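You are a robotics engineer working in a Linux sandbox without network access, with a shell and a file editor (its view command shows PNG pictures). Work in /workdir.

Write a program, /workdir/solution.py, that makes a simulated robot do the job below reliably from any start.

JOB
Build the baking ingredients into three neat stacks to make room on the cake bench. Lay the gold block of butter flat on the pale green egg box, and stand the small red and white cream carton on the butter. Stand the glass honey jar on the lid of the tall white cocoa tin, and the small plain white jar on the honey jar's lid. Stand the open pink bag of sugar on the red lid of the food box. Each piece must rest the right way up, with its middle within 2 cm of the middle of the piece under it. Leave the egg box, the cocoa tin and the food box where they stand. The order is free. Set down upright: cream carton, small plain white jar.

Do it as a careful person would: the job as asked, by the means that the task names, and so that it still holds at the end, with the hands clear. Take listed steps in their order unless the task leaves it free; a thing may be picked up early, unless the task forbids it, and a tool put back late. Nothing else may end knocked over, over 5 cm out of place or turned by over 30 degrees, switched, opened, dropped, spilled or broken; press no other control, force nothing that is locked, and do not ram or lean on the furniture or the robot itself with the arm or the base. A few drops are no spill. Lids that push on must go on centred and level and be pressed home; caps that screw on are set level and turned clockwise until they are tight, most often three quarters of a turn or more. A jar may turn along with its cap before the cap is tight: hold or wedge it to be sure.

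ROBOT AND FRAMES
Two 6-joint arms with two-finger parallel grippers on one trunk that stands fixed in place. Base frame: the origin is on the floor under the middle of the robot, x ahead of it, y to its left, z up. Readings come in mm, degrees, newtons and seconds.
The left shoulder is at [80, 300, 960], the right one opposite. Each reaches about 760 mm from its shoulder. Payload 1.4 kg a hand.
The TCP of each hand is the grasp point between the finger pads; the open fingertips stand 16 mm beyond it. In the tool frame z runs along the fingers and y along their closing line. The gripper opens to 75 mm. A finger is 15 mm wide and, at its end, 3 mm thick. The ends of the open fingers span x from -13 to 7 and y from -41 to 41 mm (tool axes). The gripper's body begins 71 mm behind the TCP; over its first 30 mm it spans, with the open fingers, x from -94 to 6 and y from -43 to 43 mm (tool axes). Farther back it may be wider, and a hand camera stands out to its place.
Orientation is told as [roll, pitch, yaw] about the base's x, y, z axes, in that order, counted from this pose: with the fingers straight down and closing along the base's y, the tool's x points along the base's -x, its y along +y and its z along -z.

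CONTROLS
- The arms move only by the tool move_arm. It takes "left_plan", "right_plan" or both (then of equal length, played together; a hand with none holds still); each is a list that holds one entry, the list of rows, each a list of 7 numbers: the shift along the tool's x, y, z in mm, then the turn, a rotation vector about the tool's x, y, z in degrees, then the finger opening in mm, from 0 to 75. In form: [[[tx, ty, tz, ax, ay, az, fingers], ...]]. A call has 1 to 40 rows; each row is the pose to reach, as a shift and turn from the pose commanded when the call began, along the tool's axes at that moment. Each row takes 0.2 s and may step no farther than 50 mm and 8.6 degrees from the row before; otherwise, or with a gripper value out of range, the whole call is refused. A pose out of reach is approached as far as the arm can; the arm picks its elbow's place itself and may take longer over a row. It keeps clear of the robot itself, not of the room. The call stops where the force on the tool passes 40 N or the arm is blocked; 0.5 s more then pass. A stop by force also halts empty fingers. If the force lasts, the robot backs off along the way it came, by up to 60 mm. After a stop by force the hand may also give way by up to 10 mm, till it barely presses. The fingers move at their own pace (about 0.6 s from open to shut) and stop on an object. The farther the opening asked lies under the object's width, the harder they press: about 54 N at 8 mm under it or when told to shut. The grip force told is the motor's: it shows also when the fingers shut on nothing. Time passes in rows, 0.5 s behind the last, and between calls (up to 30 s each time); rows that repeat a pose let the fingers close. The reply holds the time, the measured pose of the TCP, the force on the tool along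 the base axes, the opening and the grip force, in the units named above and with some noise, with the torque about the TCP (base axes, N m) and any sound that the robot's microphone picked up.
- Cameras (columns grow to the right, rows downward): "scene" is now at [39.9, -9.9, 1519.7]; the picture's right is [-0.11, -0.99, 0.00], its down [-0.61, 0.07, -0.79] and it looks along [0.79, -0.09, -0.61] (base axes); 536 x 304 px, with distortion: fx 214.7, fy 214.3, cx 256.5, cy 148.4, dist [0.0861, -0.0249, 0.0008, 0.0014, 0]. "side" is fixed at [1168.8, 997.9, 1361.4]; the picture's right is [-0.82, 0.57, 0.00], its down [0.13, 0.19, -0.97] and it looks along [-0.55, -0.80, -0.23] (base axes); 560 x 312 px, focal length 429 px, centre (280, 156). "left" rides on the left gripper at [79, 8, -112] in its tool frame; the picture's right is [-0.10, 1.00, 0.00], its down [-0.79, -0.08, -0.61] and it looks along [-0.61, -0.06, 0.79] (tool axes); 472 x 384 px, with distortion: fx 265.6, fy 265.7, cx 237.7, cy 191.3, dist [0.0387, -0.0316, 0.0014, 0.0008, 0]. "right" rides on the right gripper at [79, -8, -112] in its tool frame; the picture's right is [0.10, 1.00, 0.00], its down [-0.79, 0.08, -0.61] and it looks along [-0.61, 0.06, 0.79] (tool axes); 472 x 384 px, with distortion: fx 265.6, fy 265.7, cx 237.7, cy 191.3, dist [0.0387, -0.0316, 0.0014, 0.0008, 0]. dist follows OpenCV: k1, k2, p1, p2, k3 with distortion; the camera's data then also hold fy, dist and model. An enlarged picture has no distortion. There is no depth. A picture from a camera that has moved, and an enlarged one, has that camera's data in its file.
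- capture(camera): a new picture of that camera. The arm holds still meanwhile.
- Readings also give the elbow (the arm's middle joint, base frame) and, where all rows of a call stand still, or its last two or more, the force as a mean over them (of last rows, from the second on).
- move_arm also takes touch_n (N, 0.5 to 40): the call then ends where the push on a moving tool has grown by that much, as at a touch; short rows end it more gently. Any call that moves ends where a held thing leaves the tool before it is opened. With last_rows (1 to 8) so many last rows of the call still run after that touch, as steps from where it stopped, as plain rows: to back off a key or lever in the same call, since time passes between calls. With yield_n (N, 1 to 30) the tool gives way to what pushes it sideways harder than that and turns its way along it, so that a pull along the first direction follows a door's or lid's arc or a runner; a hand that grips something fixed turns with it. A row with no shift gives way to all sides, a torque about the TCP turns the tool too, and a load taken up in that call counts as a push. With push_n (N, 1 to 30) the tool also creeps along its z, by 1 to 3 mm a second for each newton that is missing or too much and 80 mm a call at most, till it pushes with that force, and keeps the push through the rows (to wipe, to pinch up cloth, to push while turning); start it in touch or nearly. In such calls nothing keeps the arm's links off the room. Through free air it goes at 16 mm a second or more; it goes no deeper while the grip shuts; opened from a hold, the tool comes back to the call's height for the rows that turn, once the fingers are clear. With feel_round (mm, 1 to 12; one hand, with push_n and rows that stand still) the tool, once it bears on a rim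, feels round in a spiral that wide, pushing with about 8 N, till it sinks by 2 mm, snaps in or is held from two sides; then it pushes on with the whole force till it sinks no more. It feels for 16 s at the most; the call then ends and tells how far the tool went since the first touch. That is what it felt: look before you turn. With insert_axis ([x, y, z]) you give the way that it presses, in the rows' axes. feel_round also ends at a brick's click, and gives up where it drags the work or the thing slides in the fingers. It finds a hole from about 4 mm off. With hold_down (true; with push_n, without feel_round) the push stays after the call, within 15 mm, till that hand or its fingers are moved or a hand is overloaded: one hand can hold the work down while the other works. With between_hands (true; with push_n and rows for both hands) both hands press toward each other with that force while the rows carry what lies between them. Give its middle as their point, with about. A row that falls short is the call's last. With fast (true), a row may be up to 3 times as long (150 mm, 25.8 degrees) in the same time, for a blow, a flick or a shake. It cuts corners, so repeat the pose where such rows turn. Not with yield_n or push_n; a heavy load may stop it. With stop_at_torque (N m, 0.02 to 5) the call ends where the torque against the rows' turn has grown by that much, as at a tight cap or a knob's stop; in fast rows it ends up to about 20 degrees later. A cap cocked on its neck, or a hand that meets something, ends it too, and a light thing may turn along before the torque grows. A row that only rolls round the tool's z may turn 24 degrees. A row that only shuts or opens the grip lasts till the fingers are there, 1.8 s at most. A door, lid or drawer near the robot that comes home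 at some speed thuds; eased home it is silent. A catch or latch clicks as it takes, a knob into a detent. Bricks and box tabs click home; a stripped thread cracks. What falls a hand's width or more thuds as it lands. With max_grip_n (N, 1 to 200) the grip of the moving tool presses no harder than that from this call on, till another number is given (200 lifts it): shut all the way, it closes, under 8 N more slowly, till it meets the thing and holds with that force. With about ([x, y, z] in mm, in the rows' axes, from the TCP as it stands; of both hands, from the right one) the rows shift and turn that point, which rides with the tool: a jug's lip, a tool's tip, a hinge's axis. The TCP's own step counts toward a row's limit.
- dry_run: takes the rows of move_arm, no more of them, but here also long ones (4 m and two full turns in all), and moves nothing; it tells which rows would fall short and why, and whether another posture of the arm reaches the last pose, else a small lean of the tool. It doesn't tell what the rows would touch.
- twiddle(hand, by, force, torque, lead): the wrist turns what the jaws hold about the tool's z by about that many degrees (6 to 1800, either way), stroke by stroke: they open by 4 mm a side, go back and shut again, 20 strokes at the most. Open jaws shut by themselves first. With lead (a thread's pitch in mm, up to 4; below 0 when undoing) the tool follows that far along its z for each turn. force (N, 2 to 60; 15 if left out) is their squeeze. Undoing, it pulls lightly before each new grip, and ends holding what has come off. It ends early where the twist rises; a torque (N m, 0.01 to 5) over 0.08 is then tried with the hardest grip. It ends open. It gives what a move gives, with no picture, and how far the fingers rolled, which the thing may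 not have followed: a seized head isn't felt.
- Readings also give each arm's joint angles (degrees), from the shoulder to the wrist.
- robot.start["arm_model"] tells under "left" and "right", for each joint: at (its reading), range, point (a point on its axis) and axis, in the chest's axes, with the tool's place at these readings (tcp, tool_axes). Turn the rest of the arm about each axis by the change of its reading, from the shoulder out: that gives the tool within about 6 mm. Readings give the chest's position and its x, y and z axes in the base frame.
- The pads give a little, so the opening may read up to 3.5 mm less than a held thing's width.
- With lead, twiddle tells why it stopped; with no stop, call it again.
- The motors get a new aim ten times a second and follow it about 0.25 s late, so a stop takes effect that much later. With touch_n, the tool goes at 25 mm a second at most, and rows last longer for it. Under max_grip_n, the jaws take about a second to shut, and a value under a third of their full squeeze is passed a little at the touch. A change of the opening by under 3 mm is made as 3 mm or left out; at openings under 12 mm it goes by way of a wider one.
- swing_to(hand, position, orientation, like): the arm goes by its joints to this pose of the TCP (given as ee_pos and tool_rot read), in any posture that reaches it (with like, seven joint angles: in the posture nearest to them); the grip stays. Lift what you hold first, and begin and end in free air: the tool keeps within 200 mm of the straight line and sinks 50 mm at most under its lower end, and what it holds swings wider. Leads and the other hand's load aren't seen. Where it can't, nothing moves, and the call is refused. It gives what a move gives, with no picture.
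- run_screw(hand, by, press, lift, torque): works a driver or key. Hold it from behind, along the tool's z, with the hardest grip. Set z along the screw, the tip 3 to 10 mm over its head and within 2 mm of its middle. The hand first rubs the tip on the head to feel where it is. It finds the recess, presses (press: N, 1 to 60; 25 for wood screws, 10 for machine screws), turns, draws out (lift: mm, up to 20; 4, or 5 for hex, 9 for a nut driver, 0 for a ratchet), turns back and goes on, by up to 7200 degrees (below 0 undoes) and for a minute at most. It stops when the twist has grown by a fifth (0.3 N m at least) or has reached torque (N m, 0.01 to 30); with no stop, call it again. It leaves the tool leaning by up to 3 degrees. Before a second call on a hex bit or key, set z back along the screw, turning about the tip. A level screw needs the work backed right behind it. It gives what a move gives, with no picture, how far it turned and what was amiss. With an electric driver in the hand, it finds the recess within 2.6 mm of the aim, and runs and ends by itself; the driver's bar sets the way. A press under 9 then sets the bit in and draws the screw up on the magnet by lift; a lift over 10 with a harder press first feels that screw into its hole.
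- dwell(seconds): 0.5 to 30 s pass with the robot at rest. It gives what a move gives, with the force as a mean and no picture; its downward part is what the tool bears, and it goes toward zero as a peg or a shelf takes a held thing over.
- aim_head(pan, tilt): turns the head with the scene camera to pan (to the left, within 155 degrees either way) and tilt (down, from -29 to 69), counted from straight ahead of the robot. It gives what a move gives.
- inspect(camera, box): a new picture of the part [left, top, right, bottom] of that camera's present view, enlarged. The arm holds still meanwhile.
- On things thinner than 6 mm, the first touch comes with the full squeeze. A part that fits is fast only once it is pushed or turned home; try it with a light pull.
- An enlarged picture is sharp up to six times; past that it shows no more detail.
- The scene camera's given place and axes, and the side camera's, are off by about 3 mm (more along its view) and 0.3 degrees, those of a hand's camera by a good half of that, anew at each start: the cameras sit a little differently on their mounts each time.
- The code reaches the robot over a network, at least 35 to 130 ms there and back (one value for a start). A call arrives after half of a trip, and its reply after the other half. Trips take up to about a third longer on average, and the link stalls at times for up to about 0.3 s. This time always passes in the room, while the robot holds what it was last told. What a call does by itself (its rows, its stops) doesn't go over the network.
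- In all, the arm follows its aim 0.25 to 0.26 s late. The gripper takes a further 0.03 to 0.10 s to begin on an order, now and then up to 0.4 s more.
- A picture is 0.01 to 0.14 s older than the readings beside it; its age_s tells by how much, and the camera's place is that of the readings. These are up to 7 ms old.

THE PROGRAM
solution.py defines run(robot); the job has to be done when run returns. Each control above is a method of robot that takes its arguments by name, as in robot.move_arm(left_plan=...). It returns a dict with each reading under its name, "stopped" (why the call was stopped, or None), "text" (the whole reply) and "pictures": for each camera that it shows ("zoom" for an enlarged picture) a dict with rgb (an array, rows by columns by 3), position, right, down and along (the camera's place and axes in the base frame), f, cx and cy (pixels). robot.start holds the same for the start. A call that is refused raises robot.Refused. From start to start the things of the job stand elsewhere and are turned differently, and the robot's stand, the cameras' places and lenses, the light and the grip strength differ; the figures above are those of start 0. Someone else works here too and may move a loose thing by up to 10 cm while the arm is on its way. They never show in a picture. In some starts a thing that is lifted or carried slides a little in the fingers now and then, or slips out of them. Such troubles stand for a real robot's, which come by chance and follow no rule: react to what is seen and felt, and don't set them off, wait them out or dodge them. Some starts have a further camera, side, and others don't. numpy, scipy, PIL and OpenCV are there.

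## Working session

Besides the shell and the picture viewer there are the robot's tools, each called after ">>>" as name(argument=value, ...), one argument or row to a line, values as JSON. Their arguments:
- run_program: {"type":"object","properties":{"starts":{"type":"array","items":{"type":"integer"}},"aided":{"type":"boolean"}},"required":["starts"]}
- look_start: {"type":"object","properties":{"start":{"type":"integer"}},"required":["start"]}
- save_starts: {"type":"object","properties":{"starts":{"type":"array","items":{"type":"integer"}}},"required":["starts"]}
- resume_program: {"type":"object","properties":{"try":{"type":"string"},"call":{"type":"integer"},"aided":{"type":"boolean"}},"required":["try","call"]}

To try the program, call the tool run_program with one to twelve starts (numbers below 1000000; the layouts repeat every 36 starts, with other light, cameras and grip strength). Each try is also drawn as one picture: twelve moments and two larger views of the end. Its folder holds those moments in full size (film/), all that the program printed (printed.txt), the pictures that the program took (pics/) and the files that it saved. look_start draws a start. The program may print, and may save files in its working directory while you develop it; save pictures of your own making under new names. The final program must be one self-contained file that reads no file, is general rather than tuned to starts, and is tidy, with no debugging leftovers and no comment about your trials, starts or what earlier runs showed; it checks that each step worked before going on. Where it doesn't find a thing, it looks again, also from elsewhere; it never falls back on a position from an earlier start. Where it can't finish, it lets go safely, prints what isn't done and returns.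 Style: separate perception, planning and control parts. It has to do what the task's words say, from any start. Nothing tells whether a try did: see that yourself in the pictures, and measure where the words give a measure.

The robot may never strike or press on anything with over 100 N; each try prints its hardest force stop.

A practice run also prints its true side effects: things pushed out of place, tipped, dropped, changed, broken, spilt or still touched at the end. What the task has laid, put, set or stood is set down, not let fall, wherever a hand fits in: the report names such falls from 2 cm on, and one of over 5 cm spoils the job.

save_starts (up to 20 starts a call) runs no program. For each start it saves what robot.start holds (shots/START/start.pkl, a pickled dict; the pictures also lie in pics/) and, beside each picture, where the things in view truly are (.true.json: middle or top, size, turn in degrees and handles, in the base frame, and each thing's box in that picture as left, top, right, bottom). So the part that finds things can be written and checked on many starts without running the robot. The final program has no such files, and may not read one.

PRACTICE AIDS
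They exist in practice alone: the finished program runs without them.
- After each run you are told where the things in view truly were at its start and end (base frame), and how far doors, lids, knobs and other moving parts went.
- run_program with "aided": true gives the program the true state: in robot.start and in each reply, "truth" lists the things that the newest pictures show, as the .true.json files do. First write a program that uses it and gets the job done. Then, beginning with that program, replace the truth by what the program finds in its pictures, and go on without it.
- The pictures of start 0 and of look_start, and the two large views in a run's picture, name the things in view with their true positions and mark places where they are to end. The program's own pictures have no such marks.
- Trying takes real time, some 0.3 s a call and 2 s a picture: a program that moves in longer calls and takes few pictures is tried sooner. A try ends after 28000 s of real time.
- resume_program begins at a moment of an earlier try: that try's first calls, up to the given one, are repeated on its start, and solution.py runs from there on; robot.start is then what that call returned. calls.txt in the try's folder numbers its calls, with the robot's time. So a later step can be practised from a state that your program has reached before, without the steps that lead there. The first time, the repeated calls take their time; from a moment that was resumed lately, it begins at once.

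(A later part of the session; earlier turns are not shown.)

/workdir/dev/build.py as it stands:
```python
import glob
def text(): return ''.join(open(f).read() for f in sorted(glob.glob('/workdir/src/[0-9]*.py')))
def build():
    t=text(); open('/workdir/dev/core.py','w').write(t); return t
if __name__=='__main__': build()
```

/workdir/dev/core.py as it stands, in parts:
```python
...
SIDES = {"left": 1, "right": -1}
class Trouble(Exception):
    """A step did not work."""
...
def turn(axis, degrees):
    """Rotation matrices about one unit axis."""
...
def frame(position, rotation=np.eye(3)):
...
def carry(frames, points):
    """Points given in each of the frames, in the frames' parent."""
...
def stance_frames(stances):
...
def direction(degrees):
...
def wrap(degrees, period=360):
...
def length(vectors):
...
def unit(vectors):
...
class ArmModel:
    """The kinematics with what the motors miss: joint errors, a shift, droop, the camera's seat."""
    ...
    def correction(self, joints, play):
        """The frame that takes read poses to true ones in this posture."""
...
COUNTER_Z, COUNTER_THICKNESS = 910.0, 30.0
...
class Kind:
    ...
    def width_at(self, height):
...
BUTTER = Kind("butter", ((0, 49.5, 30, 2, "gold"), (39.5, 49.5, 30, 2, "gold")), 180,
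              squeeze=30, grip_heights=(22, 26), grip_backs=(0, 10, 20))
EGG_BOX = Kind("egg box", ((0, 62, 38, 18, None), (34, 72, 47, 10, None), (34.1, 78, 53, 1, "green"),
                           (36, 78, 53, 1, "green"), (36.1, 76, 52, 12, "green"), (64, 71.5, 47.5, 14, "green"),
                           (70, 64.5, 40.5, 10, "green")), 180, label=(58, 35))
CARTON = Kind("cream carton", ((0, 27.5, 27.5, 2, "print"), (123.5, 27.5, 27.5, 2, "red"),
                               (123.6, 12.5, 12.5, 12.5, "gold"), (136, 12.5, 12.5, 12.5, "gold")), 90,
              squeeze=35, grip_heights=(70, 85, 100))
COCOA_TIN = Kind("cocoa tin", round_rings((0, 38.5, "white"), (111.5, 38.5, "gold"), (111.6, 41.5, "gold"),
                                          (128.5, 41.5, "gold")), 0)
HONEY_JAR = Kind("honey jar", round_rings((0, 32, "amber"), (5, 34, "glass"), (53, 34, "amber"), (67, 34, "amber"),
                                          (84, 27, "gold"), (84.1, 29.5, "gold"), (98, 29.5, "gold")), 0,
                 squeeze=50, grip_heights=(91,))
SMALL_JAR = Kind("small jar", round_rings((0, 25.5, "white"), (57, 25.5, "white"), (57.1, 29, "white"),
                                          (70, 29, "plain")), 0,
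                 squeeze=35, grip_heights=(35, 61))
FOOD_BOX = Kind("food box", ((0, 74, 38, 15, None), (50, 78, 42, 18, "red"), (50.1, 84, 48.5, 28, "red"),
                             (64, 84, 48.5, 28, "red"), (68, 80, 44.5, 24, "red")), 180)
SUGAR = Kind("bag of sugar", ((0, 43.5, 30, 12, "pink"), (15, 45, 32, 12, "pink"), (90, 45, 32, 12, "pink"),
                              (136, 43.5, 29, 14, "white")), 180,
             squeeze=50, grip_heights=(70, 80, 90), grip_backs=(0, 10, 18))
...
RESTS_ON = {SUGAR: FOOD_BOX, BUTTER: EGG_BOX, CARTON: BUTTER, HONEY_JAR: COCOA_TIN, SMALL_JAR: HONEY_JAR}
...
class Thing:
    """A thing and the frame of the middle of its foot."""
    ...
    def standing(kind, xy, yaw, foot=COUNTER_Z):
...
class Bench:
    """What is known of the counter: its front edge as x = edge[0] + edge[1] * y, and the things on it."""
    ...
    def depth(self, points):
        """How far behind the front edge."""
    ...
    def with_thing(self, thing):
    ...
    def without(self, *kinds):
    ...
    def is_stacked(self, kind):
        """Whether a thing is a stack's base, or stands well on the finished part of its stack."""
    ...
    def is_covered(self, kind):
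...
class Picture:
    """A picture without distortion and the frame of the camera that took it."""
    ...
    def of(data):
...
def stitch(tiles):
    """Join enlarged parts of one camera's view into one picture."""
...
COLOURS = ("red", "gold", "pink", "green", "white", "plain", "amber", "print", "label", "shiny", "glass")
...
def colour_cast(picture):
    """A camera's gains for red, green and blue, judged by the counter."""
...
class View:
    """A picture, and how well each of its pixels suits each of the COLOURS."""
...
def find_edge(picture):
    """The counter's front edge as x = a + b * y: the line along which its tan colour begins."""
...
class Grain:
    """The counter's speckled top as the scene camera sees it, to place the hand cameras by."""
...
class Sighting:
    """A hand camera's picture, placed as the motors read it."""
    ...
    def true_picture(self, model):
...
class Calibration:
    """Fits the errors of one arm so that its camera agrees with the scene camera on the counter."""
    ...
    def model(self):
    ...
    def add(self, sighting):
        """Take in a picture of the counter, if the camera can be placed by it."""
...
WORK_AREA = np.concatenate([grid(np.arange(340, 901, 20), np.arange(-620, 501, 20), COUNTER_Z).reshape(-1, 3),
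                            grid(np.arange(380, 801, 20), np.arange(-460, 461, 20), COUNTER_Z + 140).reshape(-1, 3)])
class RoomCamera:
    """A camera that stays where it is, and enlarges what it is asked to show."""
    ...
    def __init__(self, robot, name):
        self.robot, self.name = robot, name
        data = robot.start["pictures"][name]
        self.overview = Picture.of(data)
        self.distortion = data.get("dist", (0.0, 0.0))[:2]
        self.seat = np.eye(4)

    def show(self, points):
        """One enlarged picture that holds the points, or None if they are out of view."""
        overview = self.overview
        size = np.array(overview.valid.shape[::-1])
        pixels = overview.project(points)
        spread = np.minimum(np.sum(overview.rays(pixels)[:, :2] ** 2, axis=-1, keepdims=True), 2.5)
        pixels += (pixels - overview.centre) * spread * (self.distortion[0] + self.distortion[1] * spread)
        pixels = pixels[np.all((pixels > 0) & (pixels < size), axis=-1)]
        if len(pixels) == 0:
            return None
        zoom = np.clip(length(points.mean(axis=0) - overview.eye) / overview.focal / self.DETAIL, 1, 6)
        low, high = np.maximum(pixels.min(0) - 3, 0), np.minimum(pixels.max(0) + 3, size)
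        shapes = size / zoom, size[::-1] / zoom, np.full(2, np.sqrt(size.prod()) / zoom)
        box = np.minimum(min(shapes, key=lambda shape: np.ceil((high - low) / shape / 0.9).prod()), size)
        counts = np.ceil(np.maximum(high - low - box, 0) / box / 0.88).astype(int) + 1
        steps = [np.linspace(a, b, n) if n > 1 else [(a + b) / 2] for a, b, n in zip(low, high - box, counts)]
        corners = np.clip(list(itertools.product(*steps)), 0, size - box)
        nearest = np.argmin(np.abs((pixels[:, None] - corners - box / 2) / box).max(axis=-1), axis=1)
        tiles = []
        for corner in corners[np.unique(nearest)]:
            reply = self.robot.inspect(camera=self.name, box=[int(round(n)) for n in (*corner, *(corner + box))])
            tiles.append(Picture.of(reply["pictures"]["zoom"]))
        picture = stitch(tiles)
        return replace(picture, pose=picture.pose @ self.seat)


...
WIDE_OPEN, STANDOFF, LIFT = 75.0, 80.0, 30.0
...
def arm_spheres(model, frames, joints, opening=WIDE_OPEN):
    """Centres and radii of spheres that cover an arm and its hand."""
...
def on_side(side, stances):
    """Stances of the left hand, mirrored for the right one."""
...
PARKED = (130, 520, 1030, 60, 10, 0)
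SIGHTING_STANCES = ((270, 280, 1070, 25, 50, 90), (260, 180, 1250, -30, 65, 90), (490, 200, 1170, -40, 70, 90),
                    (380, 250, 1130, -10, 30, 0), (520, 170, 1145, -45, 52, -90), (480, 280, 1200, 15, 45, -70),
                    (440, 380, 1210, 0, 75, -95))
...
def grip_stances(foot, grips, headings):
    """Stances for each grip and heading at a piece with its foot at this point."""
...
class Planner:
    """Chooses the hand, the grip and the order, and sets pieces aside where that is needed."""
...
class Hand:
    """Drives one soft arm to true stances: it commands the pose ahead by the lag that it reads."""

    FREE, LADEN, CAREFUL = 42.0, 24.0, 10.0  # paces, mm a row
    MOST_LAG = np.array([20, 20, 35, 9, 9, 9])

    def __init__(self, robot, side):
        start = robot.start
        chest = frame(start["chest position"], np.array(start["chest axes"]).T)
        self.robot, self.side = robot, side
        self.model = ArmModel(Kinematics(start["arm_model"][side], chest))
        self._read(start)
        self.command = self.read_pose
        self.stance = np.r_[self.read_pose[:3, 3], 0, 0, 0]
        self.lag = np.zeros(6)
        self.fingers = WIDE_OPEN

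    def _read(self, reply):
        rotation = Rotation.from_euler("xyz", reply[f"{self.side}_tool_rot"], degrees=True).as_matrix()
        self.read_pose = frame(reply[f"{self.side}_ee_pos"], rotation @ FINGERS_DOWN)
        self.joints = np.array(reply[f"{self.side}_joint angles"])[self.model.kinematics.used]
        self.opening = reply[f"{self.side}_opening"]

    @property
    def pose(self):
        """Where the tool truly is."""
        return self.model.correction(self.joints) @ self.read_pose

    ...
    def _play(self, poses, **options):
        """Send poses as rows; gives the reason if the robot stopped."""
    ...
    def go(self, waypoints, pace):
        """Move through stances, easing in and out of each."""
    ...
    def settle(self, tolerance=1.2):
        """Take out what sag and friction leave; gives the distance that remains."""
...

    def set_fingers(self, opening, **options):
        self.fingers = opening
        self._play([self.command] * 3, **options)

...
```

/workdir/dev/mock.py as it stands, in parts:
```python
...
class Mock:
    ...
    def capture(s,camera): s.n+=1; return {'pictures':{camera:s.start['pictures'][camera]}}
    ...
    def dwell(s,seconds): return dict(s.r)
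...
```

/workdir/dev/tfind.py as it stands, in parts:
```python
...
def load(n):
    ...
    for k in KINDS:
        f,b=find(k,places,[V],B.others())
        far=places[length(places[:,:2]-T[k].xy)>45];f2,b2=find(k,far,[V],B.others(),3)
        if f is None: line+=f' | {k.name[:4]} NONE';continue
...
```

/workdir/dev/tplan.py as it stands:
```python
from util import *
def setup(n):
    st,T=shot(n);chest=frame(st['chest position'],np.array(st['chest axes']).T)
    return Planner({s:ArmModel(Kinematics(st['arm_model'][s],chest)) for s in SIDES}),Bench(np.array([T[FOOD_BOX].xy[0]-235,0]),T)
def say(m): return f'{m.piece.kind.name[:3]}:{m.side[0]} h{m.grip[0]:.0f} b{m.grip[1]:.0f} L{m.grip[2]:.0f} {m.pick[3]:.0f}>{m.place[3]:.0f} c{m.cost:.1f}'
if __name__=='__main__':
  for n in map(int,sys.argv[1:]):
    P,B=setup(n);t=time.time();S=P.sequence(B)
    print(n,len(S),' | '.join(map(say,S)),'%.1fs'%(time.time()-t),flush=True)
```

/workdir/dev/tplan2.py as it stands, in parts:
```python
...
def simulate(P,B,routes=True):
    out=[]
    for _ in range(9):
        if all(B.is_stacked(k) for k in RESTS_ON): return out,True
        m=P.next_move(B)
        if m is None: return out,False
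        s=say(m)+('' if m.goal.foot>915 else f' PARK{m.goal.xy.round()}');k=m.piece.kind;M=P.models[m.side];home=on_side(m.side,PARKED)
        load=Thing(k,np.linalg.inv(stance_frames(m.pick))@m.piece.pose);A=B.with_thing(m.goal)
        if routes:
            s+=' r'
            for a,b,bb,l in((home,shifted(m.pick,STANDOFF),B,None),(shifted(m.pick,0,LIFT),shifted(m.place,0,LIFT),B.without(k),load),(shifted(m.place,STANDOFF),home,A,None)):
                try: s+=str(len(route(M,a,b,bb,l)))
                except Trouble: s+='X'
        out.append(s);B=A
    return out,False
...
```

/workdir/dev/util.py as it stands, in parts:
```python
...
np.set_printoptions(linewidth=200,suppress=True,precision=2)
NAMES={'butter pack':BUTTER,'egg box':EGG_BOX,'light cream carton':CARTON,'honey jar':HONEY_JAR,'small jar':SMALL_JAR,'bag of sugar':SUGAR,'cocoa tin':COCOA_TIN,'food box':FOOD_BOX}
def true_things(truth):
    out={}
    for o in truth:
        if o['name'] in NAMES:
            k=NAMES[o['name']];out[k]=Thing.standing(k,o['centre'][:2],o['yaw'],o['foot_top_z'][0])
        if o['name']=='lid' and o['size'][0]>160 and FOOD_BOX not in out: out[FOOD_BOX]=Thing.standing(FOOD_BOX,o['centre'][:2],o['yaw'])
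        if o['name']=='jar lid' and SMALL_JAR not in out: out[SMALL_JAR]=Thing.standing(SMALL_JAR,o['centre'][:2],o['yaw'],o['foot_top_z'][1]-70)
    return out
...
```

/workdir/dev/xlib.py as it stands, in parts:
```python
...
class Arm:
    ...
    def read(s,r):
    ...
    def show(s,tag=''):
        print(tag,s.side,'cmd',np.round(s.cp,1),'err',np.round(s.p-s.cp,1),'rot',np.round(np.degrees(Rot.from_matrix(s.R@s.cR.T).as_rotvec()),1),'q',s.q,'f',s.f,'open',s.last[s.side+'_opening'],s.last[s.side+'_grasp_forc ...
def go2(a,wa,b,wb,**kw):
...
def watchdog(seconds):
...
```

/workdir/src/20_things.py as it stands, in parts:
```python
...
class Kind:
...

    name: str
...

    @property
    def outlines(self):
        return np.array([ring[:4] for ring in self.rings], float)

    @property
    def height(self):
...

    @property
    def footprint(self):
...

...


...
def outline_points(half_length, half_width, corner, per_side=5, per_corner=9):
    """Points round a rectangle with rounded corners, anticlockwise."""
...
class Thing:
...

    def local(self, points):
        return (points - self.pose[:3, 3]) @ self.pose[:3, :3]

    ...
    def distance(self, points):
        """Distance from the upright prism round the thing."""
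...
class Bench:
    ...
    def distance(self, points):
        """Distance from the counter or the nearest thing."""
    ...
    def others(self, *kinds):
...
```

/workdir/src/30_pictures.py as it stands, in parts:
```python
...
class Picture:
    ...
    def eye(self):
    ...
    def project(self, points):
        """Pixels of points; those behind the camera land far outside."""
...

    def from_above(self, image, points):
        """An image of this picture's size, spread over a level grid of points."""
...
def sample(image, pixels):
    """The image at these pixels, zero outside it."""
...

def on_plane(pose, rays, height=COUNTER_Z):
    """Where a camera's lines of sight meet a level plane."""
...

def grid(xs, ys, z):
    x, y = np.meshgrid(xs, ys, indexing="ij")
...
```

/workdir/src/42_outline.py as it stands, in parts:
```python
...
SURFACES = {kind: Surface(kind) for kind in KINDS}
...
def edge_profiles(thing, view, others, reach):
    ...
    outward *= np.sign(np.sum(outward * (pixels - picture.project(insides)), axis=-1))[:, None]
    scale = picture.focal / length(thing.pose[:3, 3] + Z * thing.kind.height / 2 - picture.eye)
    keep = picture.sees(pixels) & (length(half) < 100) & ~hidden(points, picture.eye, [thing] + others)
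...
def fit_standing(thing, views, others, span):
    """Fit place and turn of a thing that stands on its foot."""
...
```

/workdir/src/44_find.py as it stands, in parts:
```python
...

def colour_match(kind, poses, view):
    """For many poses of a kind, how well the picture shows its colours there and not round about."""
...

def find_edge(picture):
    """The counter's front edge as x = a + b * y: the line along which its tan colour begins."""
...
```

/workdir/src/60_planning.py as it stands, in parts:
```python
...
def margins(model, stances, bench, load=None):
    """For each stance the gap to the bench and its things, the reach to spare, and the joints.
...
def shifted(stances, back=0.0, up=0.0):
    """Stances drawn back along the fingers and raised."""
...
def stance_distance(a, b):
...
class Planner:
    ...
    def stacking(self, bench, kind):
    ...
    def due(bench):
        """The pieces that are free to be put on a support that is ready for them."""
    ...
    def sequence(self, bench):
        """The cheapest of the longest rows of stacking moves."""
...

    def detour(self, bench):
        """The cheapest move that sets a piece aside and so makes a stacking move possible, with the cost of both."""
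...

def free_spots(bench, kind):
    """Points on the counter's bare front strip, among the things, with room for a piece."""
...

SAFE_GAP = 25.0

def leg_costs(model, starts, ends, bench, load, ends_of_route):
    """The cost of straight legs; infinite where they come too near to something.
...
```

```bash
cd /workdir; python3 - <<'E'
p='src/60_planning.py';s=open(p).read()
a=s.index("    def detour(self, bench):");b=s.index("def free_spots")
s=s[:a]+'''    def detour(self, bench, wanted):
        """The cheapest move that sets a piece aside so that a wanted one can be stacked, and the cost of both."""
        options = []
        for kind in RESTS_ON:
            if kind not in bench.things or bench.is_stacked(kind) or bench.is_covered(kind):
                continue
            picks, rest = self.picks(bench, kind), bench.without(kind)
            helped = [other for other in wanted if other is kind or self.stacking(rest, other)]
            if not picks or not helped:
                continue
            for move in filter(None, (self.move(bench, kind, spot, picks) for spot in free_spots(bench, kind))):
                for after in filter(None, (self.stacking(bench.with_thing(move.goal), other) for other in helped)):
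                    options.append((move.cost + after.cost + length(move.goal.xy - move.piece.xy) / 150, move))
        return min(options, key=lambda option: option[0], default=(np.inf, None))

    def next_move(self, bench):
        moves = self.sequence(bench)
        if not moves:
            return self.detour(bench, self.due(bench))[1]
        if moves[0].cost > self.TIGHT:
            cost, detour = self.detour(bench, [moves[0].piece.kind])
            if cost < moves[0].cost - 4:
                return detour
        return moves[0]


'''+s[b:]
a=s.index("SAFE_GAP = 25.0")
s=s[:a]+'''def leg_costs(model, starts, ends, bench, load, terminals):
    """The cost of straight legs, infinite where they come too near to something. A load is kept low, over the counter."""
    lengths = stance_distance(starts, ends)
    shares = np.linspace(0, 1, int(lengths.max() / 20) + 3)[:, None]
    stances = starts[..., None, :] * (1 - shares) + ends[..., None, :] * shares
    gaps, room, _ = margins(model, stances, bench, load)
    fine = True
    for found, at_terminals in zip((gaps, room), margins(model, terminals, bench, load)):
        eased = at_terminals - 2 + 0.1 * stance_distance(stances[..., None, :], terminals)
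        fine &= (found > np.minimum(12, eased.min(axis=-1))).all(axis=-1)
    weights = 1 + (np.maximum(45 - gaps, 0) / 10) ** 2
    if load is not None:
        feet = carry(stance_frames(stances), load.pose[None, :3, 3])[..., 0, :]
        weights += np.maximum(40 - bench.depth(feet), 0) / 10 + (feet[..., 2] - COUNTER_Z) / 200
    return np.where(fine, lengths * weights.mean(axis=-1), np.inf)


def via_stances(start, goal, level, count=300):
    """Stances to pass through: straight above both ends, and scattered above and before the line between them."""
    random = np.random.default_rng(0)
    above = [shifted(end, up=height) for end in (start, goal) for height in (20, 45, 70, 100, 135, 170)]
    scattered = start + (goal - start) * np.clip(random.uniform(-0.4, 1.4, (count, 1)), 0, 1)
    offsets = random.uniform([-200, -100, 0, -20, -15, 0], [40, 100, 260, 20, 30, 0], (count, 6))
    offsets[:, 4] *= not level
    return np.concatenate([above, scattered + offsets * random.random((count, 1))])


def route(model, start, goal, bench, load=None):
    """Stances that lead to the goal clear of everything; a load stays level."""
    terminals = np.array([start, goal], float)
    vias = via_stances(*terminals, level=load is not None)
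    gaps, room, _ = margins(model, vias, bench, load)
    vias = np.concatenate([terminals[:1], vias[(gaps > 12) & (room > 8)][:80]])
    first, last = (leg_costs(model, *legs, bench, load, terminals) for legs in ((start, vias), (vias, goal)))
    guesses = first[:, None] + 1.5 * stance_distance(vias[:, None], vias) + last
    i, j = np.unravel_index(np.argsort(guesses, axis=None)[:200], guesses.shape)
    i, j = np.r_[i, np.zeros(len(vias), int)], np.r_[j, np.arange(len(vias))]
    costs = first[i] + leg_costs(model, vias[i], vias[j], bench, load, terminals) + last[j] + 25 * (np.sign(i) + np.sign(j))
    best = np.argmin(costs)
    if not np.isfinite(costs[best]):
        raise Trouble("there is no clear way")
    return [vias[k] for k in (i[best], j[best]) if k] + [terminals[1]]
'''
open(p,'w').write(s)
p='dev/tplan2.py';s=open(p).read()
s=s.replace("try: s+=str(len(route(M,a,b,bb,l)))","""try:
                    R=route(M,a,b,bb,l);s+=str(len(R));W=[a]+R;g=margins(M,np.concatenate([np.linspace(u,v,60) for u,v in zip(W,W[1:])]),bb,l)[0];e=min(g[0],g[-1],20)
                    if g.min()<e-2: print('   tight',say(m),l is not None,round(g.min()),round(g[0]),round(g[-1]))""")
open(p,'w').write(s)
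E
cd dev; export OMP_NUM_THREADS=1 OPENBLAS_NUM_THREADS=1; python3 build.py; (timeout 550 python3 tplan2.py 0 $(seq 0 23) > /tmp/a.txt 2>&1 &  sleep 2; timeout 550 python3 tplan2.py 2 $(seq 0 23) > /tmp/b.txt 2>&1; wait); cat /tmp/a.txt /tmp/b.txt
```

```text
0 None ok 5 131 222 131 231 121   9s
1 None ok 5 131 232 232 231 121   10s
2 None ok 5 121 232 1X2 232 121  but:l h26 b20 L80 0>-42 c5.1 r1X2 9s
3 None ok 5 121 232 2X2 231 121  but:l h26 b10 L65 0>-60 c4.9 r2X2 11s
4 None ok 5 2X2 121 232 232 121  but:l h26 b0 L50 0>-12 c3.7 r2X2 10s
5 None ok 5 232 232 231 121 121   9s
6 None ok 5 1X2 131 131 131 231  but:l h26 b20 L80 0>-54 c11.4 r1X2 8s
7 None ok 5 131 232 2X2 222 121  but:l h26 b0 L80 0>-36 c2.9 r2X2 11s
8 None ok 5 131 232 223 232 121   11s
9 None ok 5 223 231 131 121 121   8s
10 None ok 5 132 233 222 131 131   10s
11 None ok 6 131 232 121 2X2 132 121  cre:l h70 b0 L65 -16>-18 c0.0 PARK[568. 143.] r121 | but:l h26 b0 L75 0>0 c1.1 r2X2 16s
12 None ok 5 131 232 233 232 121   12s
13 None ok 5 233 2X2 121 131 121  but:l h26 b0 L50 0>-30 c3.8 r2X2 9s
14 None ok 5 2X2 222 232 121 121  but:l h26 b0 L75 0>-30 c2.2 r2X2 11s
15 None ok 5 132 2X2 232 131 231  but:l h26 b0 L50 0>-12 c3.8 r2X2 8s
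16 None ok 5 222 2X2 131 131 121  but:l h26 b0 L80 0>-48 c4.1 r2X2 9s
17 None ok 5 233 2X2 232 121 121  but:l h26 b10 L80 0>-48 c4.2 r2X2 9s
18 None ok 5 231 232 232 231 121   12s
19 None ok 5 233 2X3 121 232 131  but:l h26 b20 L55 0>-24 c5.6 r2X3 10s
20 None ok 5 132 233 131 131 131   8s
21 None ok 5 131 223 131 131 131   8s
22 None ok 5 223 131 131 131 231  sma:r h35 b0 L85 0>12 c12.6 r231 8s
23 None ok 6 131 222 121 231 222 221  cre:l h70 b0 L65 -18>-42 c0.0 PARK[470. -51.] r231 12s
0 crea ok 5 131 222 131 232 121   9s
1 butt ok 5 131 232 232 231 121   12s
2 crea ok 5 233 121 232 232 121   10s
3 smal ok 5 121 232 2X2 231 121  but:l h26 b10 L65 0>-60 c4.9 r2X2 11s
4 butt ok 5 2X2 121 232 232 121  but:l h26 b0 L50 -12>-12 c2.8 r2X2 10s
5 crea ok 5 232 233 131 121 121   9s
6 smal ok 6 1X2 131 131 131 232 221  but:l h26 b20 L80 0>-54 c11.4 r1X2 | sma:r h35 b0 L40 6>30 c0.0 PARK[522. -19.] r232 12s
7 smal ok 5 2X2 131 232 222 121  but:l h26 b0 L80 0>-36 c2.9 r2X2 12s
8 smal ok 5 131 232 223 232 121   11s
9 hone ok 5 223 132 231 231 121   9s
10 smal ok 6 132 233 222 131 222 231  sma:r h35 b0 L30 0>0 c0.0 PARK[ 519. -302.] r222 14s
11 smal ok 7 131 232 121 2X2 132 121 231  cre:l h70 b0 L65 -16>-18 c0.0 PARK[568. 143.] r121 | but:l h26 b0 L75 0>0 c1.1 r2X2 | sma:r h35 b0 L55 -6>6 c0.2 PARK[ 569. -257.] r121 20s
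12 crea ok 5 131 232 232 232 121   12s
13 smal ok 5 233 2X2 121 131 131  but:l h26 b0 L50 0>-30 c3.8 r2X2 10s
14 bag  ok 5 2X2 232 222 121 121  but:l h26 b0 L75 0>-30 c2.2 r2X2 12s
15 smal ok 5 132 2X2 232 221 121  but:l h26 b0 L50 0>-12 c3.8 r2X2 8s
16 smal ok 5 222 2X2 131 131 231  but:l h26 b0 L80 0>-48 c4.1 r2X2 9s
17 hone ok 5 232 2X2 232 231 121  but:l h26 b10 L80 0>-48 c4.2 r2X2 9s
18 smal ok 6 231 232 232 231 212 231  sma:r h35 b0 L45 -6>0 c0.1 PARK[ 569. -280.] r212 13s
19 bag  ok 5 121 232 2X3 232 131  but:l h26 b20 L55 0>-24 c5.6 r2X3 7s
20 hone ok 5 131 131 233 131 131   7s
21 butt FAIL 3 131 131 131   4s
22 crea ok 5 132 2X2 131 131 231  but:l h26 b10 L80 0>-24 c2.5 r2X2 | sma:r h35 b0 L85 0>12 c12.6 r231 8s
23 smal ok 6 131 222 121 231 222 221  cre:l h70 b0 L65 -18>-42 c0.0 PARK[470. -51.] r231 11s
```

```bash
cd /workdir/dev; cat > /tmp/v.py <<'E'
import sys; sys.path.insert(0,'/workdir/dev')
from tplan import *
P,B=setup(4);m=P.next_move(B);print(say(m));M=P.models[m.side];k=m.piece.kind
load=Thing(k,np.linalg.inv(stance_frames(m.pick))@m.piece.pose);a,b=shifted(m.pick,0,LIFT),shifted(m.place,0,LIFT);bb=B.without(k)
print(a,b)
W=[a,shifted(a,up=70),b]
S=np.concatenate([np.linspace(u,v,12) for u,v in zip(W,W[1:])]);g,r,_=margins(M,S,bb,load);print(g,r)
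E
timeout 200 python3 /tmp/v.py
```

```text
but:l h26 b0 L50 0>-12 c3.7
[414.  31. 966.   0.  50.   0.] [ 593.  184. 1036.  -12.   50.    0.]
[ 30.    33.59  33.75  34.71  36.49  39.01  39.15  39.15  39.15  39.15  39.15  39.15  39.15  45.05  28.77  12.58  -1.17  -5.18 -13.21 -13.96  -3.08   5.74  -1.09  13.16] [150.51 146.93 143.27 139.54 135.74 131.87 127.94 123.94 119.88 115.76 111.58 107.35 107.35 109.88 110.95 110.59 108.84 105.73 101.33  95.68  88.86  80.91  71.9   61.89]
```

```bash
cd /workdir; python3 - <<'E'
p='src/60_planning.py';s=open(p).read()
a=s.index("    vias = np.concatenate([terminals[:1]")
s=s[:a]+'''    vias = np.concatenate([terminals[:1], vias[(gaps > 12) & (room > 8)][:45]])
    first, last = (leg_costs(model, *legs, bench, load, terminals) for legs in ((start, vias), (vias, goal)))
    i, j = np.nonzero(np.isfinite(first[:, None] + last))
    costs = first[i] + last[j] + 25 * (np.sign(i) + np.sign(j))
    if len(costs):
        costs += leg_costs(model, vias[i], vias[j], bench, load, terminals)
    if not np.isfinite(costs).any():
        raise Trouble("there is no clear way")
    best = np.argmin(costs)
    return [vias[k] for k in (i[best], j[best]) if k] + [terminals[1]]
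'''
open(p,'w').write(s)
E
cd dev; export OMP_NUM_THREADS=1 OPENBLAS_NUM_THREADS=1; python3 build.py; (timeout 570 python3 tplan2.py 0 $(seq 0 11) > /tmp/a.txt 2>&1 &  sleep 2; timeout 570 python3 tplan2.py 0 $(seq 12 23) > /tmp/b.txt 2>&1; wait); cat /tmp/a.txt /tmp/b.txt
```

```text
0 None ok 5 131 222 131 231 131   26s
1 None ok 5 131 232 232 231 131   28s
2 None ok 5 121 232 132 222 131   28s
3 None ok 5 131 232 232 231 131   30s
4 None ok 5 232 131 232 132 131   25s
5 None ok 5 232 232 231 131 131   28s
6 None ok 5 132 121 131 131 231   22s
7 None ok 5 131 232 232 222 131   24s
8 None ok 5 131 231 233 232 131   26s
9 None ok 5 232 131 131 131 131   28s
10 None ok 5 132 233 222 131 131   26s
11 None ok 6 131 232 121 232 132 131  cre:l h70 b0 L65 -16>-18 c0.0 PARK[568. 143.] r121 35s
12 None ok 5 131 232 233 132 131   25s
   tight but:l h26 b0 L50 0>-30 c3.8 True 14 30 20
13 None ok 5 232 232 131 131 131   26s
14 None ok 5 232 232 232 121 131   30s
15 None ok 5 132 232 222 131 231   27s
16 None ok 5 222 232 131 131 131   27s
17 None ok 5 232 232 222 131 131   27s
18 None ok 5 231 232 232 231 131   24s
19 None ok 5 232 233 131 232 131   19s
20 None ok 5 132 233 131 131 131   21s
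21 None ok 5 131 223 131 131 131   26s
22 None ok 5 223 131 131 131 231  sma:r h35 b0 L85 0>12 c12.6 r231 27s
23 None ok 6 131 221 131 231 232 121  cre:l h70 b0 L65 -18>-42 c0.0 PARK[470. -51.] r231 36s
```

```bash
cd /workdir; python3 - <<'E'
p='src/30_pictures.py';s=open(p).read()
s=s.replace('''    def from_above(self, image, points):''','''    def without_spheres(self, centres, radii):
        valid = self.valid.astype(np.uint8)
        depths = (centres - self.eye) @ self.pose[:3, 2]
        sizes = self.focal * radii * length(centres - self.eye) / np.maximum(depths, 50) ** 2
        for pixel, size in zip(self.project(centres).astype(int).tolist(), sizes):
            cv2.circle(valid, pixel, int(size) + 1, 0, -1)
        return replace(self, valid=valid > 0)

    def from_above(self, image, points):''')
a=s.index("def on_plane");b=s.index("def grid(")
s=s[:a]+s[b:]
open(p,'w').write(s)

p='src/44_find.py';s=open(p).read()
a=s.index("def colour_match");b=s.index("def find_edge")
s=s[:a]+'''def free_sight(picture, things):
    """For each pixel, how far one can see before one of the things comes in the way."""
    sight = picture.valid * np.float32(5000)
    for thing in sorted(things, key=lambda thing: -length(thing.middle - picture.eye)):
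        pixels = picture.project(carry(thing.pose, SURFACES[thing.kind].corners.reshape(-1, 3)))
        if np.abs(pixels).max() < 5000:
            cv2.fillConvexPoly(sight, cv2.convexHull(pixels.round().astype(np.int32)), length(thing.middle - picture.eye))
    return sight * picture.valid


def colour_match(kind, poses, view, sight):
    """For many poses of a kind, how well the picture shows its colours there and not round about."""
    picture = view.picture
    eyes = carry(np.linalg.inv(poses), picture.eye[None])
    total = weights = 1e-6
    for points, areas, colour in SURFACES[kind].swatches:
        pixels = picture.project(carry(poses, points))
        visible = sample(sight, pixels) > length(eyes - Z * kind.height / 2)
        shown = np.maximum(np.sum(unit(eyes - points) * areas, axis=-1), 0) * np.where(visible, 1, 0.4)
        suits = np.where(visible, view.suits(pixels, colour), 0.1)
        match = np.sum(suits * shown, axis=-1) / (shown.sum(axis=-1) + 1e-6)
        weight = np.sqrt(shown.sum(axis=-1))
        total, weights = total + weight * np.log(0.1 + 0.9 * match), weights + weight
    around = np.pad(outline_points(*kind.footprint + 9, 3, 3), ((0, 0), (0, 1)), constant_values=kind.height)
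    spill = view.suits(picture.project(carry(poses, around)), COLOURS.index(kind.rings[-1][4])).mean(axis=-1)
    return np.exp(total / weights) * (1 - 0.7 * spill)


def likely_places(kind, places, view, others, count=6):
    """The best-coloured poses of a kind standing at the places, well apart."""
    period, sight = kind.symmetry or 1, free_sight(view.picture, others)
    rough = np.max([colour_match(kind, frame(places, turn(Z, yaw)), view, sight) for yaw in np.arange(0, period, 60)], axis=0)
    places = places[np.argsort(-rough)[:300]]
    poses = frame(places[:, None], turn(Z, np.arange(0, period, 10))).reshape(-1, 4, 4)
    scores = colour_match(kind, poses, view, sight)
    result = []
    least = max(0.15, 0.55 * scores.max(initial=0))
    while len(result) < count and scores.max(initial=0) > least:
        best = poses[np.argmax(scores)]
        result.append(Thing(kind, best))
        scores[length(poses[:, :3, 3] - best[:3, 3]) < 22] = 0
    return result


def belief(thing, views, others, span=9):
    """The thing fitted to the views, and how much its edges and colours speak for it."""
    thing, edges, _ = fit_standing(thing, views, others, span)
    colours = max(colour_match(thing.kind, thing.pose[None], view, free_sight(view.picture, others))[0] for view in views)
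    return thing, edges * colours


def find(kind, places, views, others):
    """The likeliest pose of a kind at one of the places, and the belief in it."""
    for other in others:
        places = places[other.distance(places + Z * 15) > min(kind.footprint[1] - 12, 14)]
    found = [belief(guess, views, others) for view in views for guess in likely_places(kind, places, view, others)]
    found.sort(key=lambda pair: -pair[1])
    if kind.symmetry:
        found += [belief(Thing(kind, thing.pose @ frame(np.zeros(3), turn(Z, yaw))), views, others)
                  for thing, _ in found[:2] for yaw in (-30, -15, 15, 30, 45)]
    if not found:
        return None, 0.0
    return belief(max(found, key=lambda pair: pair[1])[0], views, others, 5)


'''+s[b:]
open(p,'w').write(s)
p='src/20_things.py';s=open(p).read()
s=s.replace('''    def local(self, points):''','''    @property
    def middle(self):
        return self.pose[:3, 3] + self.pose[:3, 2] * self.kind.height / 2

    def local(self, points):''')
open(p,'w').write(s)
p='src/42_outline.py';s=open(p).read()
s=s.replace("length(thing.pose[:3, 3] + Z * thing.kind.height / 2 - picture.eye)","length(thing.middle - picture.eye)")
open(p,'w').write(s)
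p='dev/tfind.py';s=open(p).read()
s=s.replace("B.others(),3)","B.others())")
open(p,'w').write(s)
E
cd dev; export OMP_NUM_THREADS=1 OPENBLAS_NUM_THREADS=1; python3 build.py; (timeout 570 python3 tfind.py $(seq 0 5) > /tmp/a.txt 2>&1 &  sleep 2; timeout 570 python3 tfind.py $(seq 6 11) > /tmp/b.txt 2>&1; wait); cat /tmp/a.txt /tmp/b.txt; cat mkviews.py
```

```text
 0 e-237 0.000 | food 0.66/0.33 0.0 0d | egg  0.22/0.07 1.3 1d | crea 0.44/0.13 2.3 -2d | bag  0.29/0.21 5.4 -10d | butt 0.54/0.32 2.9 0d | coco 0.38/0.05 2.9 | hone 0.26/0.03 0.9 | smal 0.08/0.08 3.6 7s
 1 e-243 0.000 | food 0.85/0.24 0.0 0d | egg  0.38/0.12 1.0 -0d | crea 0.37/0.06 1.1 -1d | bag  0.30/0.13 1.2 -0d | butt 0.41/0.18 0.5 -0d | coco 0.31/0.04 3.3 | hone 0.13/0.02 0.6 | smal 0.37/0.06 1.4 9s
 2 e-236 0.005 | food 0.85/0.27 0.0 0d | egg  0.31/0.08 2.2 -1d | crea 0.39/0.06 2.0 -0d | bag  0.26/0.09 0.8 1d | butt 0.66/0.22 0.9 -0d | coco 0.30/0.07 0.9 | hone 0.09/0.03 1.2 | smal 0.52/0.08 1.6 8s
 3 e-236 -0.005 | food 0.51/0.33 0.0 0d | egg  0.24/0.05 3.1 1d | crea 0.39/0.10 6.1 -2d | bag  0.26/0.10 4.4 -3d | butt 0.58/0.25 5.1 0d | coco 0.32/0.08 2.7 | hone 0.35/0.05 3.0 | smal 0.13/0.05 4.6 8s
 4 e-229 0.000 | food 0.56/0.16 0.0 0d | egg  0.27/0.09 1.0 -0d | crea 0.32/0.09 0.5 -1d | bag  0.28/0.06 1.6 -0d | butt 0.44/0.19 1.4 -0d | coco 0.50/0.05 2.2 | hone 0.14/0.02 0.7 | smal 0.29/0.06 2.2 9s
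 5 e-241 0.000 | food 0.77/0.22 0.0 0d | egg  0.45/0.04 1.4 -0d | crea 0.43/0.07 1.7 -0d | bag  0.21/0.11 2.5 -2d | butt 0.58/0.20 2.1 0d | coco 0.56/0.06 0.3 | hone 0.11/0.03 1.1 | smal 0.41/0.10 0.8 7s
 6 e-236 0.000 | food 0.42/0.18 0.0 1d | egg  0.22/0.09 3.2 -2d | crea 0.45/0.13 4.3 2d | bag  0.34/0.26 3.6 -5d | butt 0.58/0.26 3.9 -0d | coco 0.39/0.09 1.7 | hone 0.28/0.04 2.0 | smal 0.25/0.06 4.3 7s
 7 e-233 0.000 | food 0.84/0.23 0.0 0d | egg  0.35/0.06 1.7 -0d | crea 0.38/0.05 2.9 1d | bag  0.28/0.12 2.4 1d | butt 0.67/0.22 1.2 1d | coco 0.50/0.06 1.7 | hone 0.10/0.03 1.5 | smal 0.46/0.09 2.2 8s
 8 e-243 0.000 | food 0.79/0.19 0.0 -0d | egg  0.41/0.04 1.2 0d | crea 0.47/0.07 1.6 -3d | bag  0.20/0.11 8.3 -14d | butt 0.55/0.19 0.9 0d | coco 0.37/0.06 1.4 | hone 0.19/0.02 1.5 | smal 0.24/0.07 1.4 8s
 9 e-235 0.000 | food 0.75/0.24 0.0 0d | egg  0.31/0.10 1.2 0d | crea 0.31/0.04 1.9 -2d | bag  0.14/0.05 4.4 1d | butt 0.57/0.13 0.3 0d | coco 0.45/0.06 0.5 | hone 0.08/0.04 1.0 | smal 0.55/0.06 0.8 7s
10 e-241 0.005 | food 0.73/0.17 0.0 0d | egg  0.30/0.08 0.7 0d | crea 0.41/0.08 1.1 -3d | bag  0.19/0.10 3.4 -5d | butt 0.47/0.20 1.4 -1d | coco 0.47/0.07 1.6 | hone 0.24/0.01 1.5 | smal 0.27/0.07 2.4 9s
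11 e-236 0.000 | food 0.77/0.18 0.0 0d | egg  0.41/0.08 0.5 -0d | crea 0.45/0.05 0.6 0d | bag  0.25/0.07 1.5 -1d | butt 0.43/0.16 0.5 -0d | coco 0.42/0.03 1.2 | hone 0.13/0.03 1.1 | smal 0.43/0.07 1.0 8s
from tcal import *
out={}
for n in range(12):
    pano=Picture(*pickle.load(open(f'/workdir/runs/008_start{n}/data.pkl','rb'))['pano']);pano.pose=pano.pose@nudge(S[n]);ps=[pano]
    for side in SIDES:
        cal,sg=calibrate(n,side,(),True);ps+=[replace(s.picture,pose=np.linalg.inv(inv)) for s,inv,_ in cal.fixes]
    out[n]=[(p.rgb,p.pose,p.focal,p.centre,p.valid) for p in ps]
pickle.dump(out,open('/workdir/tmp/views.pkl','wb'))
```

```bash
cd /workdir; python3 - <<'E'
p='src/55_eyes.py';s=open(p).read()
s=s.replace("        self.seat = np.eye(4)\n","")
s=s.replace('''        picture = stitch(tiles)
        return replace(picture, pose=picture.pose @ self.seat)
''','''        return stitch(tiles)


def around(things, reach):
    """Points on and round the things."""
    ring = np.pad(direction(np.arange(0, 360, 30)), ((0, 0), (0, 1)))
    return np.array([[*thing.xy, z] + point for thing in things for z in (thing.foot, thing.top + 10)
                     for share in (0.4, 1) for point in share * (length(thing.kind.footprint[:2]) + reach) * ring])


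class Lookout:
    """Takes the pictures and keeps the bench up to date."""

    FREE_ROWS = 135     # of a hand camera's picture; the gripper fills the rest
    LEAST_BELIEF = 0.06

    def __init__(self, robot, hands):
        self.robot, self.hands = robot, hands
        self.scene = RoomCamera(robot, "scene")
        self.panorama = self.scene.show(WORK_AREA)
        self.bench = Bench(find_edge(self.panorama))
        self.casts = {"scene": colour_cast(self.panorama)}
        self.beliefs = {}

    def sighting(self, hand):
        picture = Picture.of(self.robot.capture(camera=hand.side)["pictures"][hand.side])
        return Sighting(picture, hand.joints, hand.play)

    def hand_view(self, hand, sighting):
        picture = sighting.true_picture(hand.model)
        valid = picture.valid.copy()
        valid[self.FREE_ROWS:] = False
        return View(replace(picture, valid=valid), self.casts.get(hand.side, np.ones(3)))

    def scene_view(self, points):
        picture = self.scene.show(points)
        for hand in self.hands.values():
            centres, radii = arm_spheres(hand.model, hand.pose, hand.joints, hand.opening)
            picture = picture.without_spheres(centres, radii + 4)
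        return View(picture, self.casts["scene"])

    def _places(self, kind):
        """Where a thing may stand: on the counter, or on top of another."""
        places = grid(np.arange(340, 860, 8.0), np.arange(-520, 500, 8.0), COUNTER_Z).reshape(-1, 3)
        places = places[self.bench.depth(places) > 10]
        support = self.bench.things.get(RESTS_ON.get(kind))
        if support is not None:
            on_top = grid(*(np.arange(-half, half + 1, 6) for half in support.kind.footprint[:2]), support.kind.height)
            places = np.concatenate([places, carry(support.pose, on_top.reshape(-1, 3))])
        return places

    def update(self, kinds, views):
        """Confirm each of these things where it is believed to be, or else search the views for it."""
        doubtful = {}
        for kind in sorted(kinds, key=lambda kind: -self.bench.things[kind].foot if kind in self.bench.things else 0):
            if kind not in self.bench.things:
                doubtful[kind] = None, 0.0
            elif not self.bench.is_covered(kind):
                thing, strength = belief(self.bench.things[kind], views, self.bench.others(kind))
                if strength > 0.7 * self.beliefs[kind]:
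                    self.bench = self.bench.with_thing(thing)
                else:
                    doubtful[kind], self.bench = (thing, 1.4 * strength), self.bench.without(kind)
        for kind in (kind for kind in KINDS if kind in doubtful):
            found = find(kind, self._places(kind), views, self.bench.others())
            thing, strength = max(doubtful[kind], found, key=lambda pair: pair[1])
            if strength > self.LEAST_BELIEF:
                self.bench = self.bench.with_thing(thing)
                self.beliefs.setdefault(kind, strength)

    def survey(self):
        known = self.bench.others()
        self.update(KINDS, [self.scene_view(around(known, 40) if len(known) == len(KINDS) else WORK_AREA)])

    def look_closely(self, hand, kind):
        """Look at one thing with the scene camera and with the hand before it."""
        views = [self.scene_view(around([self.bench.things[kind]], 40)), self.hand_view(hand, self.sighting(hand))]
        self.update([kind], views)
        if kind not in self.bench.things:
            raise Trouble(f"the {kind.name} is no longer where it was")
        return self.bench.things[kind]
''')
open(p,'w').write(s)

p='src/70_control.py';s=open(p).read()
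s=s.replace('''        self._read(start)
        self.command''','''        self.joints, self.play = self.model.kinematics.at, np.zeros(6)
        self._read(start)
        self.command''')
s=s.replace('''        self.joints = np.array(reply[f"{self.side}_joint angles"])[self.model.kinematics.used]
''','''        joints = np.array(reply[f"{self.side}_joint angles"])[self.model.kinematics.used]
        self.play = np.clip(self.play + self.joints - joints, -ArmModel.PLAY, ArmModel.PLAY)
        self.joints = joints
''')
s=s.replace("self.model.correction(self.joints) @","self.model.correction(self.joints, self.play) @")
s=s[:s.index("    def set_fingers")]
s+='''    def lower(self, depth):
        """Go down in short steps until the hand no longer follows; tells whether it met something."""
        heights = [self.pose[2, 3]]
        for _ in range(int(depth / self.STEP)):
            self.lag += self.error * [0.5, 0.5, 0, 0.5, 0.5, 0.5]
            self.go([shifted(self.stance, up=-self.STEP)], self.CAREFUL)
            heights.append(self.pose[2, 3])
            if len(heights) > 3 and heights[-4] - heights[-1] < self.STEP:
                return True
        return False

    def relax(self, lag):
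        """Stay where the hand is, pressing on nothing."""
        self.lag = lag.copy()
        self.stance = np.r_[self.pose[:3, 3], self.stance[3:]]
        self.go([self.stance], self.CAREFUL)

    def set_fingers(self, opening, **options):
        self.fingers = opening
        self._play([self.command] * 4, **options)

    def wait(self):
        self._read(self.robot.dwell(seconds=0.5))
'''
s=s.replace("    MOST_LAG =","    STEP = 3.0\n    MOST_LAG =")
open(p,'w').write(s)
E
cat > src/80_job.py <<'E'


# ======================================================================================
# The job
# ======================================================================================

class Job:
    MOST_MOVES = 12

    def __init__(self, robot):
        self.hands = {side: Hand(robot, side) for side in SIDES}
        for side, hand in self.hands.items():
            back = hand.stance - [60, 0, 0, 0, 0, 0]
            hand.go([back, shifted(back, up=100), on_side(side, PARKED)], Hand.FREE)
        self.lookout = Lookout(robot, self.hands)

    @property
    def bench(self):
        return self.lookout.bench

    def calibrate(self):
        grain = Grain(self.lookout.panorama)
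        for side, hand in self.hands.items():
            calibration = Calibration(hand.model.kinematics, grain)
            casts = []
            for stance in on_side(side, SIGHTING_STANCES):
                hand.go([stance], Hand.FREE)
                hand.wait()
                sighting = self.lookout.sighting(hand)
                calibration.add(sighting)
                hand.model = calibration.model
                casts.append(colour_cast(self.lookout.hand_view(hand, sighting).picture))
            self.lookout.casts[side] = np.median(casts, axis=0)
            hand.go([on_side(side, PARKED)], Hand.FREE)

    def travel(self, hand, goal):
        hand.go(route(hand.model, hand.stance, goal, self.bench), Hand.FREE)

    def take(self, hand, move):
        """Grip a piece and lift it; gives the piece as the tool holds it."""
        kind = move.piece.kind
        self.travel(hand, shifted(move.pick, back=STANDOFF))
        hand.settle(2.0)
        piece = self.lookout.look_closely(hand, kind)
        if length(piece.xy - move.piece.xy) > 8:
            raise Trouble(f"the {kind.name} has been moved")
        heading = move.pick[3] + (wrap(piece.yaw - move.piece.yaw, kind.symmetry) if kind.symmetry else 0)
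        pick = grip_stances(piece.pose[:3, 3], move.grip[None], heading)[0, 0]
        for back in (STANDOFF * 0.8, 0):
            hand.go([shifted(pick, back=back)], Hand.CAREFUL)
            hand.settle()
        hand.set_fingers(0.0, max_grip_n=kind.squeeze)
        load = Thing(kind, np.linalg.inv(hand.pose) @ piece.pose)
        self.check_hold(hand, move)
        self.lookout.bench = self.bench.without(kind)
        hand.go([shifted(pick, up=LIFT)], Hand.CAREFUL)
        hand.settle(3.0)
        self.check_hold(hand, move)
        return load

    def check_hold(self, hand, move):
        kind = move.piece.kind
        if not -12 < hand.opening - kind.width_at(move.grip[0]) < 6:
            raise Trouble(f"the {hand.side} hand does not hold the {kind.name}")

    def set_down(self, hand, move, load, empty_lag):
        hand.go([shifted(move.place, up=14)], Hand.CAREFUL)
        if not hand.lower(40):
            raise Trouble("nothing is there")
        hand.relax(empty_lag)
        self.lookout.bench = self.bench.with_thing(move.goal)
        hand.set_fingers(WIDE_OPEN)
        hand.go([shifted(hand.stance, back=STANDOFF)], Hand.CAREFUL)

    def carry_out(self, move):
        hand = self.hands[move.side]
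        load = self.take(hand, move)
        empty_lag = np.zeros(6)
        hand.go(route(hand.model, hand.stance, shifted(move.place, up=LIFT), self.bench, load), Hand.LADEN)
        hand.settle(2.0)
        self.check_hold(hand, move)
        self.set_down(hand, move, load, empty_lag)

    def work(self):
        self.calibrate()
        planner = Planner({side: hand.model for side, hand in self.hands.items()})
        for _ in range(self.MOST_MOVES):
            self.lookout.survey()
            move = planner.next_move(self.bench)
            if move is None:
                break
            hand = self.hands[move.side]
            try:
                self.carry_out(move)
            except Trouble as trouble:
                print(f"Trouble: {trouble}.")
                hand.set_fingers(WIDE_OPEN)
                hand.go([shifted(hand.stance, back=40)], Hand.CAREFUL)
            self.travel(hand, on_side(move.side, PARKED))


def run(robot):
    Job(robot).work()
E
cat > dev/spy.py <<'E'
"""Dev-only logging round the program in core.py."""
import sys,pickle,time,json,traceback; sys.path.insert(0,'/workdir/dev')
import core
from core import *
from xlib import watchdog
np.set_printoptions(linewidth=220,suppress=True,precision=1)
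NAMES={'butter pack':BUTTER,'egg box':EGG_BOX,'light cream carton':CARTON,'honey jar':HONEY_JAR,'small jar':SMALL_JAR,'bag of sugar':SUGAR,'cocoa tin':COCOA_TIN,'food box':FOOD_BOX}
class Spy:
    def __init__(s,robot):
        s.r=robot;s.start=robot.start;s.Refused=robot.Refused;s.truth={};s.t=0;s.n=0;s.last=robot.start;s.note(robot.start);s.rec=[]
    def note(s,r):
        s.t=r.get('time_s',s.t)
        if 'left_ee_pos' in r: s.last=r
        for o in r.get('truth') or []:
            if o['name'] in NAMES:
                k=NAMES[o['name']];old=s.truth.get(k);s.truth[k]=o
                if old and (length(np.subtract(old['centre'],o['centre']))>1.5 or abs(old['tilt']-o['tilt'])>1):
                    print(f'      truth {k.name}: {old["centre"]} -> {o["centre"]} foot {o["foot_top_z"][0]} yaw {o["yaw"]} tilt {o["tilt"]}')
    def __getattr__(s,name):
        f=getattr(s.r,name)
        def call(**kw):
            r=f(**kw);s.n+=1;s.note(r)
            for k in r:
                if 'reach' in k or 'sound' in k or 'heard' in k: print('      !',k,r[k])
            if r.get('stopped'): print('      ! stopped',r['stopped'])
            return r
        return call
def true_thing(spy,k):
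    o=spy.truth.get(k)
    return o and Thing.standing(k,o['centre'][:2],o['yaw'],o['foot_top_z'][0])
def wrap_method(cls,name,before=None,after=None):
    f=getattr(cls,name)
    def g(*a,**kw):
        if before: before(*a,**kw)
        r=f(*a,**kw)
        if after: after(r,*a,**kw)
        return r
    setattr(cls,name,g)
def say(m): return m and f'{m.piece.kind.name}:{m.side} grip{m.grip} pick{m.pick[:4]} place{m.place[:4]} cost {m.cost:.1f}'+('' if m.goal.foot>915 else ' PARK')
P=lambda p:(p.rgb,p.pose,p.focal,p.centre,p.valid)
def run(robot,verbose=True,seconds=3000):
    sys.stdout=open('log.txt','w',buffering=1);watchdog(seconds);spy=Spy(robot);T=lambda:f'[{spy.t:6.1f} #{spy.n}]'
    def state(h): return f'{h.side[0]} at{h.pose[:3,3]} err{h.error} lag{h.lag} open {h.opening} f{np.array(spy.last[h.side+"_wrist_force"])}'
    if verbose: wrap_method(Hand,'go',after=lambda r,h,w,p:print(T(),'  go',len(w),p,state(h)))
    wrap_method(Hand,'settle',after=lambda r,h,*a:print(T(),' settled',state(h)))
    wrap_method(Hand,'set_fingers',after=lambda r,h,*a,**k:print(T(),' fingers',a,k,state(h),spy.last[h.side+'_grasp_force']))
    wrap_method(Hand,'lower',after=lambda r,h,*a:print(T(),' lowered',r,state(h)))
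    wrap_method(Planner,'next_move',after=lambda r,*a:print(T(),'MOVE',say(r)))
    def updated(r,L,kinds,views):
        line=[]
        for k in kinds:
            t,tt=L.bench.things.get(k),true_thing(spy,k)
            if t is None: line.append(f'{k.name[:5]} LOST');continue
            b=belief(t,views,L.bench.others(k),1)[1]
            line.append(f'{k.name[:5]} {b:.2f} '+(f'{t.pose[:3,3]-tt.pose[:3,3]}'+(f'{wrap(t.yaw-tt.yaw,k.symmetry):.0f}d' if k.symmetry else '') if tt else f'@{t.pose[:3,3]}'))
        print(T(),'SEEN',' | '.join(line))
        spy.rec.append(dict(n=spy.n,kinds=[k.name for k in kinds],views=[P(v.picture) for v in views],casts=dict(L.casts),edge=L.bench.edge,bench={k.name:t.pose for k,t in L.bench.things.items()},truth={k.name:o for k,o in spy.truth.items()}))
    wrap_method(Lookout,'update',after=updated)
    if HOOK: HOOK(spy)
    try: core.run(spy)
    except Exception: traceback.print_exc(file=sys.stdout)
    print(T(),'END cpu',time.process_time())
    pickle.dump(spy.rec,open('rec.pkl','wb'))
HOOK=None
E
cat > solution.py <<'E'
import sys; sys.path.insert(0,'/workdir/dev')
import spy
def peek(s):
    def after(r,job,hand,move):
        s.capture(camera=hand.side); s.capture(camera='scene')
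    spy.wrap_method(spy.Job,'check_hold',after=after)
spy.HOOK=peek
def run(robot): spy.run(robot)
E
python3 dev/build.py
```

```text
(no output)
```

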